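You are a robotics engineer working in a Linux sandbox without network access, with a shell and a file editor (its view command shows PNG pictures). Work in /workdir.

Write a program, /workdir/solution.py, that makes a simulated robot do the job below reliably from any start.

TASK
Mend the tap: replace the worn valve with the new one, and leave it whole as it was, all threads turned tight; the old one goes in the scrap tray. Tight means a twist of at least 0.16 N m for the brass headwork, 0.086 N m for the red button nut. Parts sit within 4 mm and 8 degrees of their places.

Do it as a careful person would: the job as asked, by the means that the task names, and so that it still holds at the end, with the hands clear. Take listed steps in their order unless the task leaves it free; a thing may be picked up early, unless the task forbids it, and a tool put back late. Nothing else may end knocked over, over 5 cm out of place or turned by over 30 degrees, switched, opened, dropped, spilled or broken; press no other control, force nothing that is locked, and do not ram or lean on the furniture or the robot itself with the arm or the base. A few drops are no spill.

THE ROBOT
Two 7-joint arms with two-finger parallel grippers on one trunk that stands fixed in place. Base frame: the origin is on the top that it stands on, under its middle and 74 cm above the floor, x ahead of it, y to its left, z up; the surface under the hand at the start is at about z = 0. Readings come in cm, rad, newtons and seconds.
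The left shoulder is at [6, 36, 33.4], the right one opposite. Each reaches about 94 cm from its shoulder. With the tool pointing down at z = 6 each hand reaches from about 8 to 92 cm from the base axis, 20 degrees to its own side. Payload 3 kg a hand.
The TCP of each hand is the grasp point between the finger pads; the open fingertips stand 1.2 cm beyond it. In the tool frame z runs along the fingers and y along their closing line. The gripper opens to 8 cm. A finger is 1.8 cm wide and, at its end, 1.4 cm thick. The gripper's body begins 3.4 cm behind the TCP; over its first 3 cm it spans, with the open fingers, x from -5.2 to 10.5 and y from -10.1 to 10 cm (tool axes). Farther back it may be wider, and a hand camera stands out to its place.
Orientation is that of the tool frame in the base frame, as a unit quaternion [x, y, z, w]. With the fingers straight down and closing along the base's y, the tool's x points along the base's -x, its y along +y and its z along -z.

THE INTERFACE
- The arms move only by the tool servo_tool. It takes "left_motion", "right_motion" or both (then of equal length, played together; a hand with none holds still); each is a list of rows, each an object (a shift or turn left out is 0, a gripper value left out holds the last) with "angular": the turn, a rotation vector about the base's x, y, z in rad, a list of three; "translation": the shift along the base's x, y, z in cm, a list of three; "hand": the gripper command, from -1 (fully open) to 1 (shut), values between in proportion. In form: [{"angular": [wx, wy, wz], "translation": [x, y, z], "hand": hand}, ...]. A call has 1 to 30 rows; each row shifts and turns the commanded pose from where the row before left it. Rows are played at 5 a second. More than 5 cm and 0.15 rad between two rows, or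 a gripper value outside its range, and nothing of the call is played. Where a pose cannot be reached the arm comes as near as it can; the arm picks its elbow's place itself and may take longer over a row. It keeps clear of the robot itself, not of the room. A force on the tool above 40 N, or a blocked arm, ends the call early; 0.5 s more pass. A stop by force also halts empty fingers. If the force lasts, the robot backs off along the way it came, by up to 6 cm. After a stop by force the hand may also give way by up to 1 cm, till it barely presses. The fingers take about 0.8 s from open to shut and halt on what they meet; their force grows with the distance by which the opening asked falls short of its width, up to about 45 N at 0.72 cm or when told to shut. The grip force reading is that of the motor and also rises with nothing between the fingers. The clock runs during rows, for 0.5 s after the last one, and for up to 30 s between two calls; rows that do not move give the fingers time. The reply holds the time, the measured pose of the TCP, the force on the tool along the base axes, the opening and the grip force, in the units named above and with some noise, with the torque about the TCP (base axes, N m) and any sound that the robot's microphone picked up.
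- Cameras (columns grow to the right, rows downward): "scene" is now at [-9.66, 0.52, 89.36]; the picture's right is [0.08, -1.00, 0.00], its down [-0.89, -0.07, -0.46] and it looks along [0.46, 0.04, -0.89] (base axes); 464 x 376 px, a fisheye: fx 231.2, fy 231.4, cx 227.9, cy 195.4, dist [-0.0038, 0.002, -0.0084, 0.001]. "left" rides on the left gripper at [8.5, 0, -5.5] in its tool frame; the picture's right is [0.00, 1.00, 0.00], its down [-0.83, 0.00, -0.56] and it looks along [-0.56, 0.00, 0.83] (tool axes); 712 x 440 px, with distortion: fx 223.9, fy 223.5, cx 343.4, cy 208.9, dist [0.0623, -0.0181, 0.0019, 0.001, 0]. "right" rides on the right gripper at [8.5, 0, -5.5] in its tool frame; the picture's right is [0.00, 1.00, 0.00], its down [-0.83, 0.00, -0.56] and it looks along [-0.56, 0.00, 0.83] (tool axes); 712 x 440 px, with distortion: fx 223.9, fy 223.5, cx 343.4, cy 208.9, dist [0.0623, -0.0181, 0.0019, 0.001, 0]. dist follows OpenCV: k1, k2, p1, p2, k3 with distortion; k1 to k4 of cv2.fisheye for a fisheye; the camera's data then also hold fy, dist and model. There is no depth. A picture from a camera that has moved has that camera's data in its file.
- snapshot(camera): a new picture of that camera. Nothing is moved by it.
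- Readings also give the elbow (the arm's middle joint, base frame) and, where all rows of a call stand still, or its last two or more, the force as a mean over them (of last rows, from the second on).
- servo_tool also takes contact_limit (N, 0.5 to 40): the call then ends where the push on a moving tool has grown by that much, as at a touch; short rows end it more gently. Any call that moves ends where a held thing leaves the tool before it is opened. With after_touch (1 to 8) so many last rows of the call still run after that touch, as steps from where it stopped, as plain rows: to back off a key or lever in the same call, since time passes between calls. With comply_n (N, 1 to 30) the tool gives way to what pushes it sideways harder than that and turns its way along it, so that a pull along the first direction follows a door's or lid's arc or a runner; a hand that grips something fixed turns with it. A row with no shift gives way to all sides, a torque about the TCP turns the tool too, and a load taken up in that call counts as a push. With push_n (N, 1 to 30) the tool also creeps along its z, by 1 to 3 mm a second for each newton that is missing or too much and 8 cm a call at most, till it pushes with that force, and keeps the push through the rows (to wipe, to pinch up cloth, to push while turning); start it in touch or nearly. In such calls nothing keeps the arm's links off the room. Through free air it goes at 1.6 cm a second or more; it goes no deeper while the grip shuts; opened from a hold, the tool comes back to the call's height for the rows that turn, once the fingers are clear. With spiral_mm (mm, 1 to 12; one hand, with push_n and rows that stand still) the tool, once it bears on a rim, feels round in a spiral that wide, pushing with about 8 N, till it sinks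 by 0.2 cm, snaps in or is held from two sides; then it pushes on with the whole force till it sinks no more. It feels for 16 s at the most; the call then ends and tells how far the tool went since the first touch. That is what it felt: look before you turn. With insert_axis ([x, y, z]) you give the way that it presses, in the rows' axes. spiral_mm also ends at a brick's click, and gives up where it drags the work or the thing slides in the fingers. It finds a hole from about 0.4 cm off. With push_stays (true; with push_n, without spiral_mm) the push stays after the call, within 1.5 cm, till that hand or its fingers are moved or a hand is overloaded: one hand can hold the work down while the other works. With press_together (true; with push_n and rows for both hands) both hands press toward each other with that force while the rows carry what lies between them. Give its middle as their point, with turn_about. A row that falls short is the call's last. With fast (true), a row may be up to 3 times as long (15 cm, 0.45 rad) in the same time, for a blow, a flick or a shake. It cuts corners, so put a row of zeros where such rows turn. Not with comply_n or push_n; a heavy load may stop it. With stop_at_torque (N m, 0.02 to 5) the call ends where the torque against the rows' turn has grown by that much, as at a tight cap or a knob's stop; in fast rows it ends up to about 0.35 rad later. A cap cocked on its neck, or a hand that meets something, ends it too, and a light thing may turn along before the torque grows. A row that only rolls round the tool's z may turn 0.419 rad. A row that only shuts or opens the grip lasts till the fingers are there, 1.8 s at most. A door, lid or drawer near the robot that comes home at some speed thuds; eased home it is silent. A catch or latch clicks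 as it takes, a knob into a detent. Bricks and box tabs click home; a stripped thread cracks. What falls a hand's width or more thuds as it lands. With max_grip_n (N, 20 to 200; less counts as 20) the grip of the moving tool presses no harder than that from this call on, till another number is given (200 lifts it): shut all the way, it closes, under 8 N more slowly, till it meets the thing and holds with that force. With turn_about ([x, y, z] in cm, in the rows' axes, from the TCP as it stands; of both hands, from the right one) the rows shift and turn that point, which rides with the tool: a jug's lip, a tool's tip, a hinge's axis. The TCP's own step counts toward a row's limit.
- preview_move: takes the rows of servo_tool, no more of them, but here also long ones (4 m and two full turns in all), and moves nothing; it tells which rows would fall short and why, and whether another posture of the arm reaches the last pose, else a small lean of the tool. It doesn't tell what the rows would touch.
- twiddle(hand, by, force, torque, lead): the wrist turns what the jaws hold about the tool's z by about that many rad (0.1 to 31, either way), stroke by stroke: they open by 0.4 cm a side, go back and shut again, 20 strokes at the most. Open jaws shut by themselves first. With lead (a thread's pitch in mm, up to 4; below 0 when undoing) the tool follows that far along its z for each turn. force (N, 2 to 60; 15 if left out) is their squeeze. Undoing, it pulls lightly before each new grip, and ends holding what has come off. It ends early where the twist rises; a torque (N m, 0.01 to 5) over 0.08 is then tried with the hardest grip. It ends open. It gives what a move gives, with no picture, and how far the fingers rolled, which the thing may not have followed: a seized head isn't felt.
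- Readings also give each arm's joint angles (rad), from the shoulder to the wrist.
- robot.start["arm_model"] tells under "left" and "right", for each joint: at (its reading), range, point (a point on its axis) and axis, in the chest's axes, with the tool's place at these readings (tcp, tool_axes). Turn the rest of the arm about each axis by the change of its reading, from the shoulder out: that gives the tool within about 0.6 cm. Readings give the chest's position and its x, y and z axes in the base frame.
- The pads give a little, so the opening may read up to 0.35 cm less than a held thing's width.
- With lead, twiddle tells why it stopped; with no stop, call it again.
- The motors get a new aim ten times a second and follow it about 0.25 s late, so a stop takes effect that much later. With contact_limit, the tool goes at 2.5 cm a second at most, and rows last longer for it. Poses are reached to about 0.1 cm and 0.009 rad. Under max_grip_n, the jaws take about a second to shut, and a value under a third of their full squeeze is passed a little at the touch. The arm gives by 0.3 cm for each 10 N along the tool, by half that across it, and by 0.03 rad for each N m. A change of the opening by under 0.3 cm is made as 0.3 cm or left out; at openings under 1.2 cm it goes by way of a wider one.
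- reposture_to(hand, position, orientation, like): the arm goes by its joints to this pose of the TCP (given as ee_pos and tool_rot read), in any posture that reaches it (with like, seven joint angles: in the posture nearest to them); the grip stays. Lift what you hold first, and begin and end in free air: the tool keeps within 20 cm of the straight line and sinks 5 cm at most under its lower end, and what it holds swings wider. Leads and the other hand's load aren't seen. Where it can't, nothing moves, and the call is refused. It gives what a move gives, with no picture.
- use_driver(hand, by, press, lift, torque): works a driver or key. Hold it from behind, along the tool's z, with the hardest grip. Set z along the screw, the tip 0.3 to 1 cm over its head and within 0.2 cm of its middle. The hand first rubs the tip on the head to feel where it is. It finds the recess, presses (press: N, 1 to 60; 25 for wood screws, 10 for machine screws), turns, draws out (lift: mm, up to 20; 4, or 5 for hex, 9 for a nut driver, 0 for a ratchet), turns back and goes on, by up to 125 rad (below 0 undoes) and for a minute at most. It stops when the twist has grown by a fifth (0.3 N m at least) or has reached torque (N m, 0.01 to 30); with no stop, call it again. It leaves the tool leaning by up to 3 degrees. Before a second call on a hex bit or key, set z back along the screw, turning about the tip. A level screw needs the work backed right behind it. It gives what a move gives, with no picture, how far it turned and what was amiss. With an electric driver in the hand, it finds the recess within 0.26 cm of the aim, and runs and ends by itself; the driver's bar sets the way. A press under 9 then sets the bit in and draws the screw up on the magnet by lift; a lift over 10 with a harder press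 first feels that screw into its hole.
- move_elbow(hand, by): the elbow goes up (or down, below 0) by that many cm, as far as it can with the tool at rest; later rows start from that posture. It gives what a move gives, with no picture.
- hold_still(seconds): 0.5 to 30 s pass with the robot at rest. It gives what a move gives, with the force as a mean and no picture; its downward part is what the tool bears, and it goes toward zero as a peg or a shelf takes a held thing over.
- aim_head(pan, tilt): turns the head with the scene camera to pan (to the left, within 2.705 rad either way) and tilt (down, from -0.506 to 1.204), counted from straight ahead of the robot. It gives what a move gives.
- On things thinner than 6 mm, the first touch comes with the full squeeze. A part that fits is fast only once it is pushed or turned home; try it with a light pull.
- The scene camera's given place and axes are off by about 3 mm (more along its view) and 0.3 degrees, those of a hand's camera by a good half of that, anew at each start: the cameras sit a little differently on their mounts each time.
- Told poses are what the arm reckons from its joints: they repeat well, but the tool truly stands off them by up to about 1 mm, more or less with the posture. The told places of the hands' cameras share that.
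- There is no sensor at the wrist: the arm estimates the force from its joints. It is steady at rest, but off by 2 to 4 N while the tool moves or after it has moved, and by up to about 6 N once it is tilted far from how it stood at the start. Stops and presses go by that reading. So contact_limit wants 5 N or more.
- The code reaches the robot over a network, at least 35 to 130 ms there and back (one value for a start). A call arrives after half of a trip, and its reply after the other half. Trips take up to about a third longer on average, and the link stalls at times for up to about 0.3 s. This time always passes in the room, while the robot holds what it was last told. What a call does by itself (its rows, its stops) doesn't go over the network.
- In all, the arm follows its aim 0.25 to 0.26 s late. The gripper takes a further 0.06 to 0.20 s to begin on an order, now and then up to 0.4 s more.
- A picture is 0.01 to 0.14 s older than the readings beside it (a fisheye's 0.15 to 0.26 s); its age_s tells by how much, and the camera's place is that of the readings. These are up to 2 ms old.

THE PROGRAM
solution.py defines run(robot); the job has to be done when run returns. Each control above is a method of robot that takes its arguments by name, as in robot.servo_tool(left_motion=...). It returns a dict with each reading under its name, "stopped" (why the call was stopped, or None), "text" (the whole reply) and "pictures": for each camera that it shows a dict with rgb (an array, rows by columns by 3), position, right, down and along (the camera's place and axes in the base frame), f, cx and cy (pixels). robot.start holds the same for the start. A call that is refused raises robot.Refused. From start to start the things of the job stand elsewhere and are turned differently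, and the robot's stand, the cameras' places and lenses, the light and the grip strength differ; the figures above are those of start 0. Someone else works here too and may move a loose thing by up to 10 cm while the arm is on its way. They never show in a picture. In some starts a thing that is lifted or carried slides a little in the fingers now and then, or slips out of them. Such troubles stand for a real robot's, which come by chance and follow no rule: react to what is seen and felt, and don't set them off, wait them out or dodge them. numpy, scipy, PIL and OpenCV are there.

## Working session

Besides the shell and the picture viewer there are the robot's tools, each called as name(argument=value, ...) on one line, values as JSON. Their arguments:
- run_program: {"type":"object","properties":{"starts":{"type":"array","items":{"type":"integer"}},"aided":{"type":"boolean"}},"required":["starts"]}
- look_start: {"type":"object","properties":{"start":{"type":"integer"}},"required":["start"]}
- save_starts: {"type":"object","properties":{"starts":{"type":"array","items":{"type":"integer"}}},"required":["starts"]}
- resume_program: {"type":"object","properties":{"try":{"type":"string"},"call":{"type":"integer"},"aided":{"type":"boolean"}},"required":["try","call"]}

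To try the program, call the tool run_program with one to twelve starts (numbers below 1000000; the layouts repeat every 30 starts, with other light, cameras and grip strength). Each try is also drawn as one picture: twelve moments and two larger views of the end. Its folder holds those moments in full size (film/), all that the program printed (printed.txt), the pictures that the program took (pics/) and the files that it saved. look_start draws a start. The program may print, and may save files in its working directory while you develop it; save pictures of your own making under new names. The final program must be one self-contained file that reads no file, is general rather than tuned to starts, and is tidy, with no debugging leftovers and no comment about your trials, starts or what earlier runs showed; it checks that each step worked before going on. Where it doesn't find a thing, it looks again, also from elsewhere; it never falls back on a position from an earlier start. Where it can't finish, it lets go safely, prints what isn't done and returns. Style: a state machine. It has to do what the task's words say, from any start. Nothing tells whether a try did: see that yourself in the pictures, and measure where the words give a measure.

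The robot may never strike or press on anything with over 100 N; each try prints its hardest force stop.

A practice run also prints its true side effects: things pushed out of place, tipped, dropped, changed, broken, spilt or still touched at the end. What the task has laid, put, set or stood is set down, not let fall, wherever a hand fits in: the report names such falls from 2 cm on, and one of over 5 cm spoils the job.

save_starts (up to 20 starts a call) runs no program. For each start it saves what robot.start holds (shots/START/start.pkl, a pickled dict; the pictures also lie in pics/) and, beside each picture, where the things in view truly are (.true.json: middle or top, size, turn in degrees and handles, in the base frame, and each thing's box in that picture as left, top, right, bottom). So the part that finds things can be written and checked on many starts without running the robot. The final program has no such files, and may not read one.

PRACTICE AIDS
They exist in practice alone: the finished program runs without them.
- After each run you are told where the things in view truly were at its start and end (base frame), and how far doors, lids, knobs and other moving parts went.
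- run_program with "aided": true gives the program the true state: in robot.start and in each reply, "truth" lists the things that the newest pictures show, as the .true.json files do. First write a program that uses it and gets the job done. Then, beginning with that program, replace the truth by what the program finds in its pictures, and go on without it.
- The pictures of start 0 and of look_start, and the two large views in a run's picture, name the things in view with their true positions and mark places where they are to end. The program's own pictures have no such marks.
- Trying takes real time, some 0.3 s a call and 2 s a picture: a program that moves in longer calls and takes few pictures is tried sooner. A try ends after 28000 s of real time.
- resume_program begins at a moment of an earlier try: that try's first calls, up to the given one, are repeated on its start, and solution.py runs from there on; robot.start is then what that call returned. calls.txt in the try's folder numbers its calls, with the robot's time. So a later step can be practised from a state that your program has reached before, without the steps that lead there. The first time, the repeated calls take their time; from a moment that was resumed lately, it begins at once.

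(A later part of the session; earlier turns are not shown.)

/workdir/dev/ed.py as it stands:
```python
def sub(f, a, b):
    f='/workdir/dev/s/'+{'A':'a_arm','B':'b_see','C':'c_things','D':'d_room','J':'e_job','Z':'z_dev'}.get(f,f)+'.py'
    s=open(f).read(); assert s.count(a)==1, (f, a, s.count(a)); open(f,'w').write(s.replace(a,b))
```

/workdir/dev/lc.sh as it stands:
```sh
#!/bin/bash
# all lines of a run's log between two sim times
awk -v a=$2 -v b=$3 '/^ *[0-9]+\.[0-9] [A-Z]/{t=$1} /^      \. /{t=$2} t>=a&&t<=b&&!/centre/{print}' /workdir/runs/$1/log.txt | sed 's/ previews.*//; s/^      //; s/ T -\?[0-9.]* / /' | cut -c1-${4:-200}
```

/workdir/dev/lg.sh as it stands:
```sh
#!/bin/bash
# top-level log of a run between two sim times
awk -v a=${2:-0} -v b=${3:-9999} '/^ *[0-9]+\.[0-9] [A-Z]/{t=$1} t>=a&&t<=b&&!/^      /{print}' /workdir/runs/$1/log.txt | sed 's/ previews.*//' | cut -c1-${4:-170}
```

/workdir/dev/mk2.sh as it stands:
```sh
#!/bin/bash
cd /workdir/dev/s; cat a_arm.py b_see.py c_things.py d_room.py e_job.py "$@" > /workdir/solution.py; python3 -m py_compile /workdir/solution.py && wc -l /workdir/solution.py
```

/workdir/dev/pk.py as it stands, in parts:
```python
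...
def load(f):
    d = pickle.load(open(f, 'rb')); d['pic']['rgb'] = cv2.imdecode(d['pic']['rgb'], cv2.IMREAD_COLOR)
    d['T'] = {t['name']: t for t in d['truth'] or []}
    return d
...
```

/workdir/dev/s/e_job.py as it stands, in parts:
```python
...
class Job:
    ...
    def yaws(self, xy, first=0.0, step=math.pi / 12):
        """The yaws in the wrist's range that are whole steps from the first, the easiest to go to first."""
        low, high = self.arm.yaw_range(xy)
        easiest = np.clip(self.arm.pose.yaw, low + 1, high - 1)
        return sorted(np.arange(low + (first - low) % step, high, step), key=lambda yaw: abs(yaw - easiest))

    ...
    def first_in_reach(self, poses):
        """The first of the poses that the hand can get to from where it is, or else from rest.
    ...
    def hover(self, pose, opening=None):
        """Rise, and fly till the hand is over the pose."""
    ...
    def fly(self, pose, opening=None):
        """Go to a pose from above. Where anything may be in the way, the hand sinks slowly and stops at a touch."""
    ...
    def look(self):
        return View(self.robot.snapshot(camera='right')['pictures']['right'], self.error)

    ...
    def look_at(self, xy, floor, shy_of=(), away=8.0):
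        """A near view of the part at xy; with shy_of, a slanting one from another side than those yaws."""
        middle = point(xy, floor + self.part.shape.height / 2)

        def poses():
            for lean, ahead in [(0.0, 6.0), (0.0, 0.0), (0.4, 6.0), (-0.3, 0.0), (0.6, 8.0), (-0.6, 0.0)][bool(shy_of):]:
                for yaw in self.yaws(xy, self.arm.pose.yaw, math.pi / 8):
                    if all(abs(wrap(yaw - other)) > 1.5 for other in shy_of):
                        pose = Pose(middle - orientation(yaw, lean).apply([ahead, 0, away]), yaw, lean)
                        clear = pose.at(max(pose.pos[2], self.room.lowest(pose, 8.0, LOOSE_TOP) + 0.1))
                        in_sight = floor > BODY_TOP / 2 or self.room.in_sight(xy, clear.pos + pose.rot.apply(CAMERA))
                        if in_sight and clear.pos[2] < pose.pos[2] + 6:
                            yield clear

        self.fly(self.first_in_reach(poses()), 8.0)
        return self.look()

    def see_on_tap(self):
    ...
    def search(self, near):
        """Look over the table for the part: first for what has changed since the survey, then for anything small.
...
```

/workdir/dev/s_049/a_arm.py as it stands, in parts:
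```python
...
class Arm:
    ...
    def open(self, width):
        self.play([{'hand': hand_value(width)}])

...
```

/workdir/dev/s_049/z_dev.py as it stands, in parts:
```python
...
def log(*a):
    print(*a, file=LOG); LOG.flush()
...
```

View /tmp/m.png

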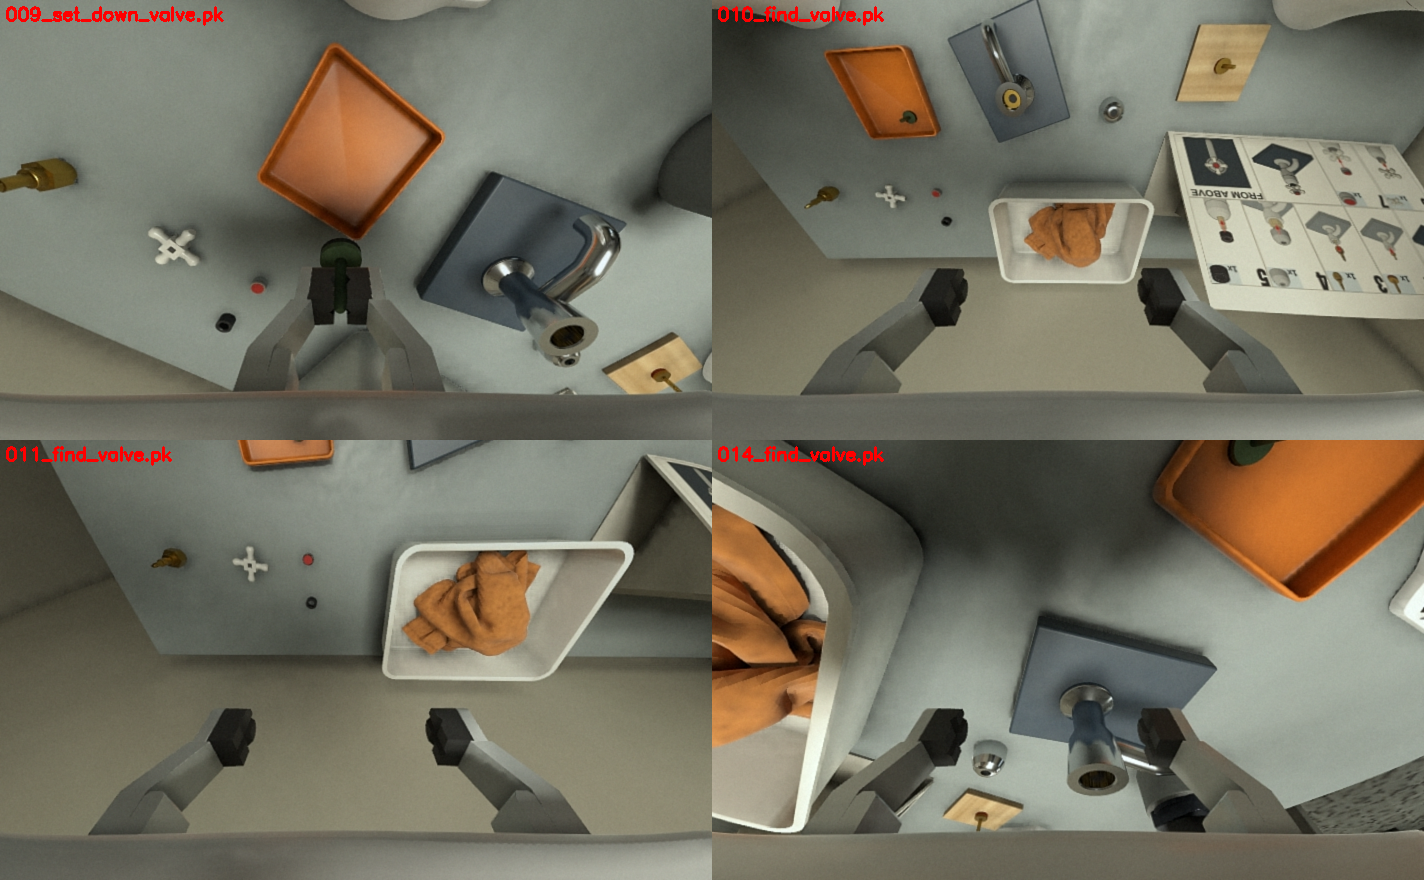

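```bash
cd /workdir; python3 - <<'E'
exec(open('/workdir/dev/ed.py').read())
sub('J','''        self.fly(self.first_in_reach(poses()), 8.0)
        return self.look()
''','''        aim = self.first_in_reach(poses())
        self.hover(aim, 8.0)
        with suppress(OutOfReach):
            self.fly(aim)
        return self.look()
''')
sub('J','''        """A near view of the part at xy; with shy_of, a slanting one from another side than those yaws."""''',
'''        """A view of the part at xy from as near as the hand gets; with shy_of, a slanting one from another side
        than those yaws."""''')
E
dev/lc.sh 049_start143 291 306 160 | sed 's/stopped in.*/S/; s/{.hand.: .right., .position.*//'; dev/lg.sh 049_start133 | grep -B12 -A8 "cannot get" | cut -c1-140 | head -50
```

```text
.  291.9 servo 8  {'contact_limit': 8} [20.9, -6.02, 13.69] F [-0.1, -0.7, -3.4] w 1.71 q [1.1, -0.2, 0.0, 2.9, 0.0, 0.4, -3.2] 
.  293.1 servo 3  {'contact_limit': 15} [20.9, -6.04, 15.22] F [-0.1, -0.1, -3.3] w 1.71 q [1.1, -0.3, 0.0, 2.9, 0.0, 0.5, -3.2] 
 293.1 SET_DOWN brass headwork
   first_in_reach [39.88, -47.13, 3.53] yaw 0.17 lean 0.00
.  294.6 servo 1   [20.89, -6.04, 16.02] F [0.8, -0.4, -2.2] w 1.71 q [1.1, -0.3, 0.0, 2.9, 0.0, 0.5, -3.2] 
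.  297.5 servo 11   [20.95, -5.99, 16.08] F [0.5, -0.4, -2.6] w 1.68 q [0.4, -0.4, 0.8, 2.9, 0.5, 0.6, 0.6] 
.  300.0 servo 13   [32.69, -31.66, 16.01] F [0.5, 0.7, -3.2] w 1.68 q [-0.8, -1.2, 1.3, 3.0, 1.2, 1.2, -0.8] 
   TROUBLE in set_down : the hand cannot get there
 300.0 RECOVER brass headwork
.  300.9 servo 1   [32.75, -31.62, 16.15] F [0.7, 0.1, -3.6] w 1.68 q [-0.8, -1.2, 1.3, 3.0, 1.2, 1.2, -0.8] 
.  303.1 servo 8   [36.02, -9.86, 28.05] F [0.1, -1.1, -3.0] w 1.68 q [-0.6, -1.2, 1.2, 2.5, 1.0, 1.5, -0.2] 
   first_in_reach [37.54, 14.05, 8.65] yaw 1.18 lean 0.00
   examine [35.2, 8.5] -> [35.21, 8.5, 0.65] yaw 83 tilt 0 score 0.70 | true [35.2, 8.5, 0.7] yaw -96.0 tilt 0
 637.8 PICK cross handle
   first_in_reach [35.21, 8.5, 1.38] yaw 0.68 lean 0.00
   TROUBLE in pick : it is not between the fingers
 648.5 RECOVER cross handle
 657.9 FIND cross handle
   first_in_reach [39.86, 12.29, 8.65] yaw 0.68 lean 0.00
   examine [35.2, 8.5] -> None | true [42.5, 5.7, 0.7] yaw -99.0 tilt 0
   first_in_reach [47.64, 9.13, 12.88] yaw 0.60 lean 0.00
   examine [42.7, 5.7] -> [42.53, 5.62, 0.65] yaw 81 tilt 0 score 0.69 | true [42.5, 5.7, 0.7] yaw -99.0 tilt 0
 678.6 PICK cross handle
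   TROUBLE in first_in_reach : the hand cannot get there
   TROUBLE in pick : the hand cannot get there
 683.6 RECOVER cross handle
 686.8 FIND cross handle
   first_in_reach [47.5, 8.98, 12.88] yaw 0.59 lean 0.00
   examine [42.5, 5.6] -> [42.53, 5.62, 0.65] yaw 81 tilt 0 score 0.69 | true [42.5, 5.7, 0.7] yaw -99.0 tilt 0
 689.9 FETCH cross handle
   first_in_reach [42.24, 5.7, 1.61] yaw 2.88 lean -0.50
 708.1 SET_DOWN cross handle
   first_in_reach [36.24, 9.51, 1.6] yaw 2.88 lean -0.50
```

```bash
cd /workdir; grep -h "twidd" runs/049_*/log.txt | sed 's/.*\] the/the/' | cut -c1-200; python3 - <<'E'
import re,glob
for f in sorted(glob.glob('/workdir/runs/049_*/log.txt')):
    L=open(f).read().split('\n'); out=[]
    for i,l in enumerate(L):
        if 'TIGHTEN_HEADWORK' in l or 'TIGHTEN_NUT' in l: mode=l.split()[1]; out.append(mode[8:12])
        if re.search(r'servo 16   \[',l) and out and out[-1]!='NUT' and 'max_grip_n\': 200' in L[i-1]: out.append(re.search(r' T (\S+)',l).group(1))
        if re.search(r'servo 8   \[',l) and out and out[-1]=='NUT' and 'max_grip_n\': 32' in L[i-1]: out.append(re.search(r' T (\S+)',l).group(1))
    print(f.split('/')[-2],*out)
E
```

```text
the twist at the wrist rose to the torque asked for fingers rolled: 0.035 strokes: 2
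the twist at the wrist rose to the torque asked for fingers rolled: 0.035 strokes: 2
the twist at the wrist rose to the torque asked for fingers rolled: 0.035 strokes: 2
the twist at the wrist rose to the torque asked for fingers rolled: 0.035 strokes: 2
the twist at the wrist rose to the torque asked for fingers rolled: 0.035 strokes: 2
the twist at the wrist rose to the torque asked for fingers rolled: 0.035 strokes: 2
the twist at the wrist rose to the torque asked for fingers rolled: 0.035 strokes: 2
the twist at the wrist rose to the torque asked for fingers rolled: 0.035 strokes: 2
the twist at the wrist rose to the torque asked for fingers rolled: 0.035 strokes: 2
the twist at the wrist rose to the torque asked for fingers rolled: 0.035 strokes: 2
049_start133 HEAD 0.23 0.21 NUT 0.5
049_start141 HEAD -0.08 0.12 NUT -0.14
049_start143 HEAD 0.28 0.37 NUT 0.3
049_start144 HEAD 0.19 0.15 NUT 0.05
049_start145 HEAD 0.13 0.03 NUT -0.13
049_start146 HEAD 0.03 0.04 NUT -0.23
049_start147 HEAD 0.22 0.18 NUT 0.04
049_start148 HEAD -0.27 -0.26 NUT -0.29
049_start149 HEAD 0.4 0.33 HEAD 0.13 0.31 NUT 0.17
049_start166 HEAD -0.19 -0.14 NUT 0.12
```

```bash
cd /workdir; dev/mk2.sh; cp solution.py dev/clean_050.py; python3 -m pyflakes solution.py 2>&1 | head; grep -nE "open\(|pickle|truth|log\(|start [0-9]|trial|debug|TODO|import " solution.py | grep -v "arm.open\|np.log\|def open" ; awk 'length>140' solution.py | wc -l; grep -n "print(" solution.py
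```

```text
1583 /workdir/solution.py
python3.13: No module named pyflakes
4:import math
5:from collections import Counter
6:from contextlib import suppress
7:from dataclasses import dataclass, replace
8:from itertools import chain, islice, product, tee
10:import cv2
11:import numpy as np
12:from scipy.ndimage import map_coordinates
13:from scipy.optimize import least_squares, minimize
14:from scipy.spatial.transform import Rotation
0
812:                print(f'{self.part.name}: {trouble}')
826:        print('Not done: ' + ', '.join(undone) if undone else 'The tap is mended and the worn valve is in the scrap tray.')
963:            print(f'{part.name}: looking for it')
```

```bash
cd /workdir; grep -h "twidd" runs/047_*/log.txt | sed 's/.*\] the/the/' | cut -c1-200 | sort | uniq -c; cat > /tmp/nut.py <<'E'
import pickle,glob,re
for r in sorted(glob.glob('/workdir/runs/04[789]_start*')):
    c=[l for l in open(r+'/log.txt') if l.startswith('   contact [')]
    fs=sorted(glob.glob(r+'/*.pk'))
    n=[l for l in c if re.search(r', 1[56]\.\d\]',l)]; h=[l for l in c if re.search(r', 1[23]\.\d\]',l)]
    if not n: continue
    K=pickle.load(open(fs[-1],'rb'))['known']; nut=K['red button nut']; hw=K['brass headwork']
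    y=lambda l: float(re.search(r'yaw (\S+)',l).group(1)); w=lambda a:(a+180)%360-180
    print(r.split('/')[-1],'nut',nut['centre'][2],w(nut['yaw']-y(n[-1])) if nut['seen']==len(fs) else 'unseen','| head',w(hw['yaw']-y(h[-1])))
E
python3 /tmp/nut.py; grep -l twiddle dev/e*.py dev/s/x*.py; sed -n 1,46p dev/s/x4.py
```

```text
      1 the twist at the wrist rose to the torque asked for fingers rolled: 0.0 strokes: 2
      6 the twist at the wrist rose to the torque asked for fingers rolled: 0.035 strokes: 2
      1 the twist at the wrist rose to the torque asked for fingers rolled: 0.297 strokes: 2
      1 the twist at the wrist rose to the torque asked for fingers rolled: 0.314 strokes: 2
047_start130 nut 15.6 38.0 | head -2.0
047_start131 nut 15.6 unseen | head -2.0
047_start132 nut 15.6 unseen | head -2.0
047_start133 nut 15.6 20.0 | head -2.0
047_start134 nut 15.6 33.0 | head -2.0
047_start135 nut 15.6 22.0 | head -1.0
047_start136 nut 15.6 unseen | head -1.0
047_start137 nut 15.6 21.0 | head -2.0
047_start138 nut 15.6 unseen | head -2.0
048_start133 nut 15.6 21.0 | head 2.0
048_start136 nut 15.6 unseen | head -1.0
048_start139 nut 15.6 unseen | head -1.0
048_start140 nut 15.6 unseen | head -1.0
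048_start142 nut 15.6 unseen | head -2.0
049_start133 nut 15.6 36.0 | head -2.0
049_start141 nut 15.6 unseen | head -2.0
049_start143 nut 15.6 unseen | head -2.0
049_start144 nut 15.6 unseen | head -2.0
049_start145 nut 15.6 unseen | head -2.0
049_start146 nut 15.6 23.0 | head -1.0
049_start147 nut 15.6 26.0 | head -2.0
049_start148 nut 15.6 25.0 | head -2.0
049_start149 nut 15.6 35.0 | head -1.0
049_start166 nut 15.6 unseen | head -2.0
dev/e11.py
dev/e2.py
dev/e3.py
dev/e8.py
dev/s/x1.py

# ---- experiment: laying the cover on its side ----
def experiment(s):
    arm, room, spy = s.arm, s.room, s.robot
    s.set_down()
    spot = room.loose[COVER].xy.copy(); room.loose.pop(COVER)
    yaw = arm.bearing(spot) + QUARTER
    rng = np.random.default_rng(int(spot[0] * 100))
    def see():
        s.look(); t = spy.T['bell cover']; return np.array(t['centre']), t['tilt'], t['yaw']
    def go(p, w=None): s.go(p, width=w)
    s.fly(Pose(point(spot, 10), yaw), 8.0)
    for n in range(60):
        go(Pose(point(spot + 5 * heading(yaw), 12), yaw), 8.0)
        c, tilt, cyaw = see()
        if n: log('RESULT', tag, '->', tilt, r2(c, 1))
        if 20 < tilt < 170:
            # tip it over with the closed fingers' help: lift and drop
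            go(Pose(point(c, 8), yaw), 8.0); go(Pose(point(c, 1.9), yaw)); arm.shut(LIGHT); go(Pose(point(spot, 3.2), yaw)); arm.open(8.0); go(Pose(point(spot, 8), yaw))
            tag = 'drop'; continue
        up = tilt <= 20
        first = 0.57
        goal = 105 if up else float(rng.choice([88, 90, 92, 94, 112, 115, 118]))
        z0 = 1.9 if up else float(rng.choice([1.9, 2.3]))
        first = 0.57 if z0 < 2 else 0.61
        last = -1.05 if up else first - math.radians(180 - goal)
        go(Pose(point(c, 8), yaw, first), 5.8); go(Pose(point(c, z0), yaw, first), None); arm.shut(LIGHT)
        s.hold = Hold.of(COVER, Place(point(c, 1.5), 0.0, 0.0 if up else math.pi), arm.pose, 4.0)
        go(arm.pose.at(7)); pose = s.hold.pose(spot, 0.0, yaw, last); go(pose.at(8)); go(pose.at(pose.pos[2] + 0.7))
        if up:
            met = False; mode = 'fall'; arm.open(5.6)
        else:
            met = s.touch(pose.pos[2] - 0.5); z = arm.measured[2] - pose.pos[2]
            mode = rng.choice(['plain', 'small', 'pressed'])
            if mode != 'pressed': arm.move(arm.pose.at(arm.pose.pos[2] + 0.03))
            else: arm.move(arm.pose.at(arm.pose.pos[2] - 0.1))
            if mode != 'plain': arm.play([{'hand': hand_value(4.4)}, {}, {}, {}])
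            arm.open(5.6)
        tag = 'up' if up else 'goal %d z0 %.1f %s met %s dz %.2f' % (goal, z0, mode, met, z)
        s.hold = None; go(arm.pose.at(9))
    return s.finish
_take = Job.take
def take(s):
    out = _take(s)
    return (lambda: experiment(s)) if s.part is COVER else out
Job.take = take
```

```bash
cd /workdir; cat dev/s/x1.py; grep -l "x1\|experiment" runs/*/solution.py | head; grep -n "def report\|def finish" -A3 dev/s/e_job.py | head -12; tail -25 runs/049_start148/calls.txt | cut -c1-160
```

```text
def run(robot):
    spy = Spy(robot); job = spy.job = Job(spy); arm = job.arm; room = job.room
    Job.check_tap = lambda s: None
    try:
        job.survey(); job.aim()
        part = NUT
        def centre(z):
            for _ in range(2):
                arm.adopt(); arm.move(Pose(point(room.tap.xy, z), arm.pose.yaw))
        mid = float(np.mean(arm.yaw_range(room.tap.xy)))
        job.reach_round(mid); job.look(); log('   yaw0', truth(spy, part))
        def yaws():
            job.go(arm.pose.at(arm.pose.pos[2] + 3)); job.look(); job.go(arm.pose.at(arm.pose.pos[2] - 3), step=0.5, contact_limit=9)
            return spy.T['red button nut']['yaw'], spy.T['cross handle']['yaw']
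        grips = []
        def stroke(name, force, by, **k):
            arm.roll(mid - by / 2); centre(part.seat + part.grip)
            job.grip(part.width, force); grips.append(Pose(arm.measured, arm.pose.yaw))
            arm.roll(mid + by / 2, step=0.1, **k); grips.append(Pose(arm.measured, arm.pose.yaw))
            rd = arm.reading; y = arm.pose.yaw
            arm.open(part.opening); 
            if len(grips) < 5: job.centre_tap(grips)
            log('   S', name, 'force', force, 'g', rd['right_grip_force'], 'by', by, k, 'got', r2(y - mid + by / 2), yaws(), [l for l in rd['text'].split('\n') if 'heard' in l])
        def tw(force, torque):
            arm.roll(mid); centre(part.seat + part.grip)
            arm.use(spy.twiddle, by=4.0, force=force, torque=torque); rd = arm.reading; arm.open(part.opening)
            log('   S twiddle', force, torque, rd['stopped'], [l for l in rd['text'].split('\n') if l.startswith(('heard', 'fingers', 'strokes'))], yaws())
        stroke('loosen', 200, 2.4)
        tw(32, 0.1)
        stroke('loosen', 200, 2.4)
        tw(32, 0.13)
        stroke('loosen', 200, 2.4)
        stroke('tighten', 32, -4.0, stop_at_torque=0.12)
        stroke('tighten', 32, -4.0, stop_at_torque=0.12)
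        stroke('tighten', 32, -1.5)
        stroke('tighten', 32, -1.5)
        stroke('tighten', 32, -4.5)
        for _ in range(2): stroke('tighten', 200, -1.5)
        for _ in range(2): stroke('tighten', 200, -4.5)
        job.go(arm.pose.at(22))
    except Exception:
        log(traceback.format_exc()); print(traceback.format_exc()[-900:])
runs/030_start31/solution.py
runs/030_start34/solution.py
runs/030_start37/solution.py
runs/030_start38/solution.py
runs/030_start42/solution.py
runs/030_start47/solution.py
runs/031_start31/solution.py
runs/031_start34/solution.py
runs/031_start37/solution.py
runs/031_start38/solution.py
52:    def report(self):
53-        undone = [f'the {part.name} is not fitted' for part in MENDED[self.sound:]]
54-        if not self.room.in_tray(WORN_VALVE):
55-            undone.insert(0, 'the worn valve is not in the scrap tray')
--
357:    def finish(self):
358-        self.fly(STATIONS[1], 8.0)
359-
360-    # ---- Moving ----------------------------------------------------------------------------------
501 753.0 s servo_tool
502 754.0 s servo_tool
503 756.0 s servo_tool
504 756.8 s servo_tool
505 758.0 s servo_tool
506 759.1 s servo_tool
507 771.4 s twiddle
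508 772.1 s servo_tool
509 772.9 s servo_tool
510 774.2 s servo_tool
511 776.4 s servo_tool
512 777.1 s servo_tool
513 778.1 s servo_tool
514 778.8 s servo_tool
515 779.6 s servo_tool
516 780.3 s servo_tool
517 782.1 s servo_tool
518 783.0 s servo_tool
519 784.8 s servo_tool
520 784.9 s preview_move
521 785.6 s servo_tool
522 788.4 s servo_tool
523 789.5 s servo_tool
524 789.6 s snapshot
525 792.5 s servo_tool
```

```bash
cd /workdir && ls dev dev/s && cat dev/mk2.sh && wc -l solution.py && cmp solution.py dev/clean_050.py && echo same && cat dev/s/x1.py 2>/dev/null || cat dev/x1.py
```

```text
dev:
arm.py
base.py
cam.py
clean_042.py
clean_047.py
clean_050.py
e1.py
e10.py
e11.py
e12.py
e13.py
e14.py
e15.py
e16.py
e17.py
e18.py
e2.py
e3.py
e4.py
e5.py
e6.py
e7.py
e8.py
e9.py
ed.py
ends.py
j1.py
j2.py
last_inj.py
lc.sh
lg.sh
lib0.py
lib1.py
match.py
mk.sh
mk2.sh
mont.py
pk.py
s
s_025
s_029
s_031
s_033
s_040
s_041
s_047
s_049
shapes.py
t_cal.py
t_fit.py
t_grip.py
t_look.py
t_post.py
t_prof.py
t_search.py
t_search2.py
t_sur.py
t_wide.py
view.py

dev/s:
a_arm.py
b_see.py
c_things.py
d_room.py
e_job.py
x1.py
x2.py
x3.py
x4.py
x5.py
z_dev.py
#!/bin/bash
cd /workdir/dev/s; cat a_arm.py b_see.py c_things.py d_room.py e_job.py "$@" > /workdir/solution.py; python3 -m py_compile /workdir/solution.py && wc -l /workdir/solution.py
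1583 solution.py
same


def run(robot):
    spy = Spy(robot); job = spy.job = Job(spy); arm = job.arm; room = job.room
    Job.check_tap = lambda s: None
    try:
        job.survey(); job.aim()
        part = NUT
        def centre(z):
            for _ in range(2):
                arm.adopt(); arm.move(Pose(point(room.tap.xy, z), arm.pose.yaw))
        mid = float(np.mean(arm.yaw_range(room.tap.xy)))
        job.reach_round(mid); job.look(); log('   yaw0', truth(spy, part))
        def yaws():
            job.go(arm.pose.at(arm.pose.pos[2] + 3)); job.look(); job.go(arm.pose.at(arm.pose.pos[2] - 3), step=0.5, contact_limit=9)
            return spy.T['red button nut']['yaw'], spy.T['cross handle']['yaw']
        grips = []
        def stroke(name, force, by, **k):
            arm.roll(mid - by / 2); centre(part.seat + part.grip)
            job.grip(part.width, force); grips.append(Pose(arm.measured, arm.pose.yaw))
            arm.roll(mid + by / 2, step=0.1, **k); grips.append(Pose(arm.measured, arm.pose.yaw))
            rd = arm.reading; y = arm.pose.yaw
            arm.open(part.opening); 
            if len(grips) < 5: job.centre_tap(grips)
            log('   S', name, 'force', force, 'g', rd['right_grip_force'], 'by', by, k, 'got', r2(y - mid + by / 2), yaws(), [l for l in rd['text'].split('\n') if 'heard' in l])
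        def tw(force, torque):
            arm.roll(mid); centre(part.seat + part.grip)
            arm.use(spy.twiddle, by=4.0, force=force, torque=torque); rd = arm.reading; arm.open(part.opening)
            log('   S twiddle', force, torque, rd['stopped'], [l for l in rd['text'].split('\n') if l.startswith(('heard', 'fingers', 'strokes'))], yaws())
        stroke('loosen', 200, 2.4)
        tw(32, 0.1)
        stroke('loosen', 200, 2.4)
        tw(32, 0.13)
        stroke('loosen', 200, 2.4)
        stroke('tighten', 32, -4.0, stop_at_torque=0.12)
        stroke('tighten', 32, -4.0, stop_at_torque=0.12)
        stroke('tighten', 32, -1.5)
        stroke('tighten', 32, -1.5)
        stroke('tighten', 32, -4.5)
        for _ in range(2): stroke('tighten', 200, -1.5)
        for _ in range(2): stroke('tighten', 200, -4.5)
        job.go(arm.pose.at(22))
    except Exception:
        log(traceback.format_exc()); print(traceback.format_exc()[-900:])
```

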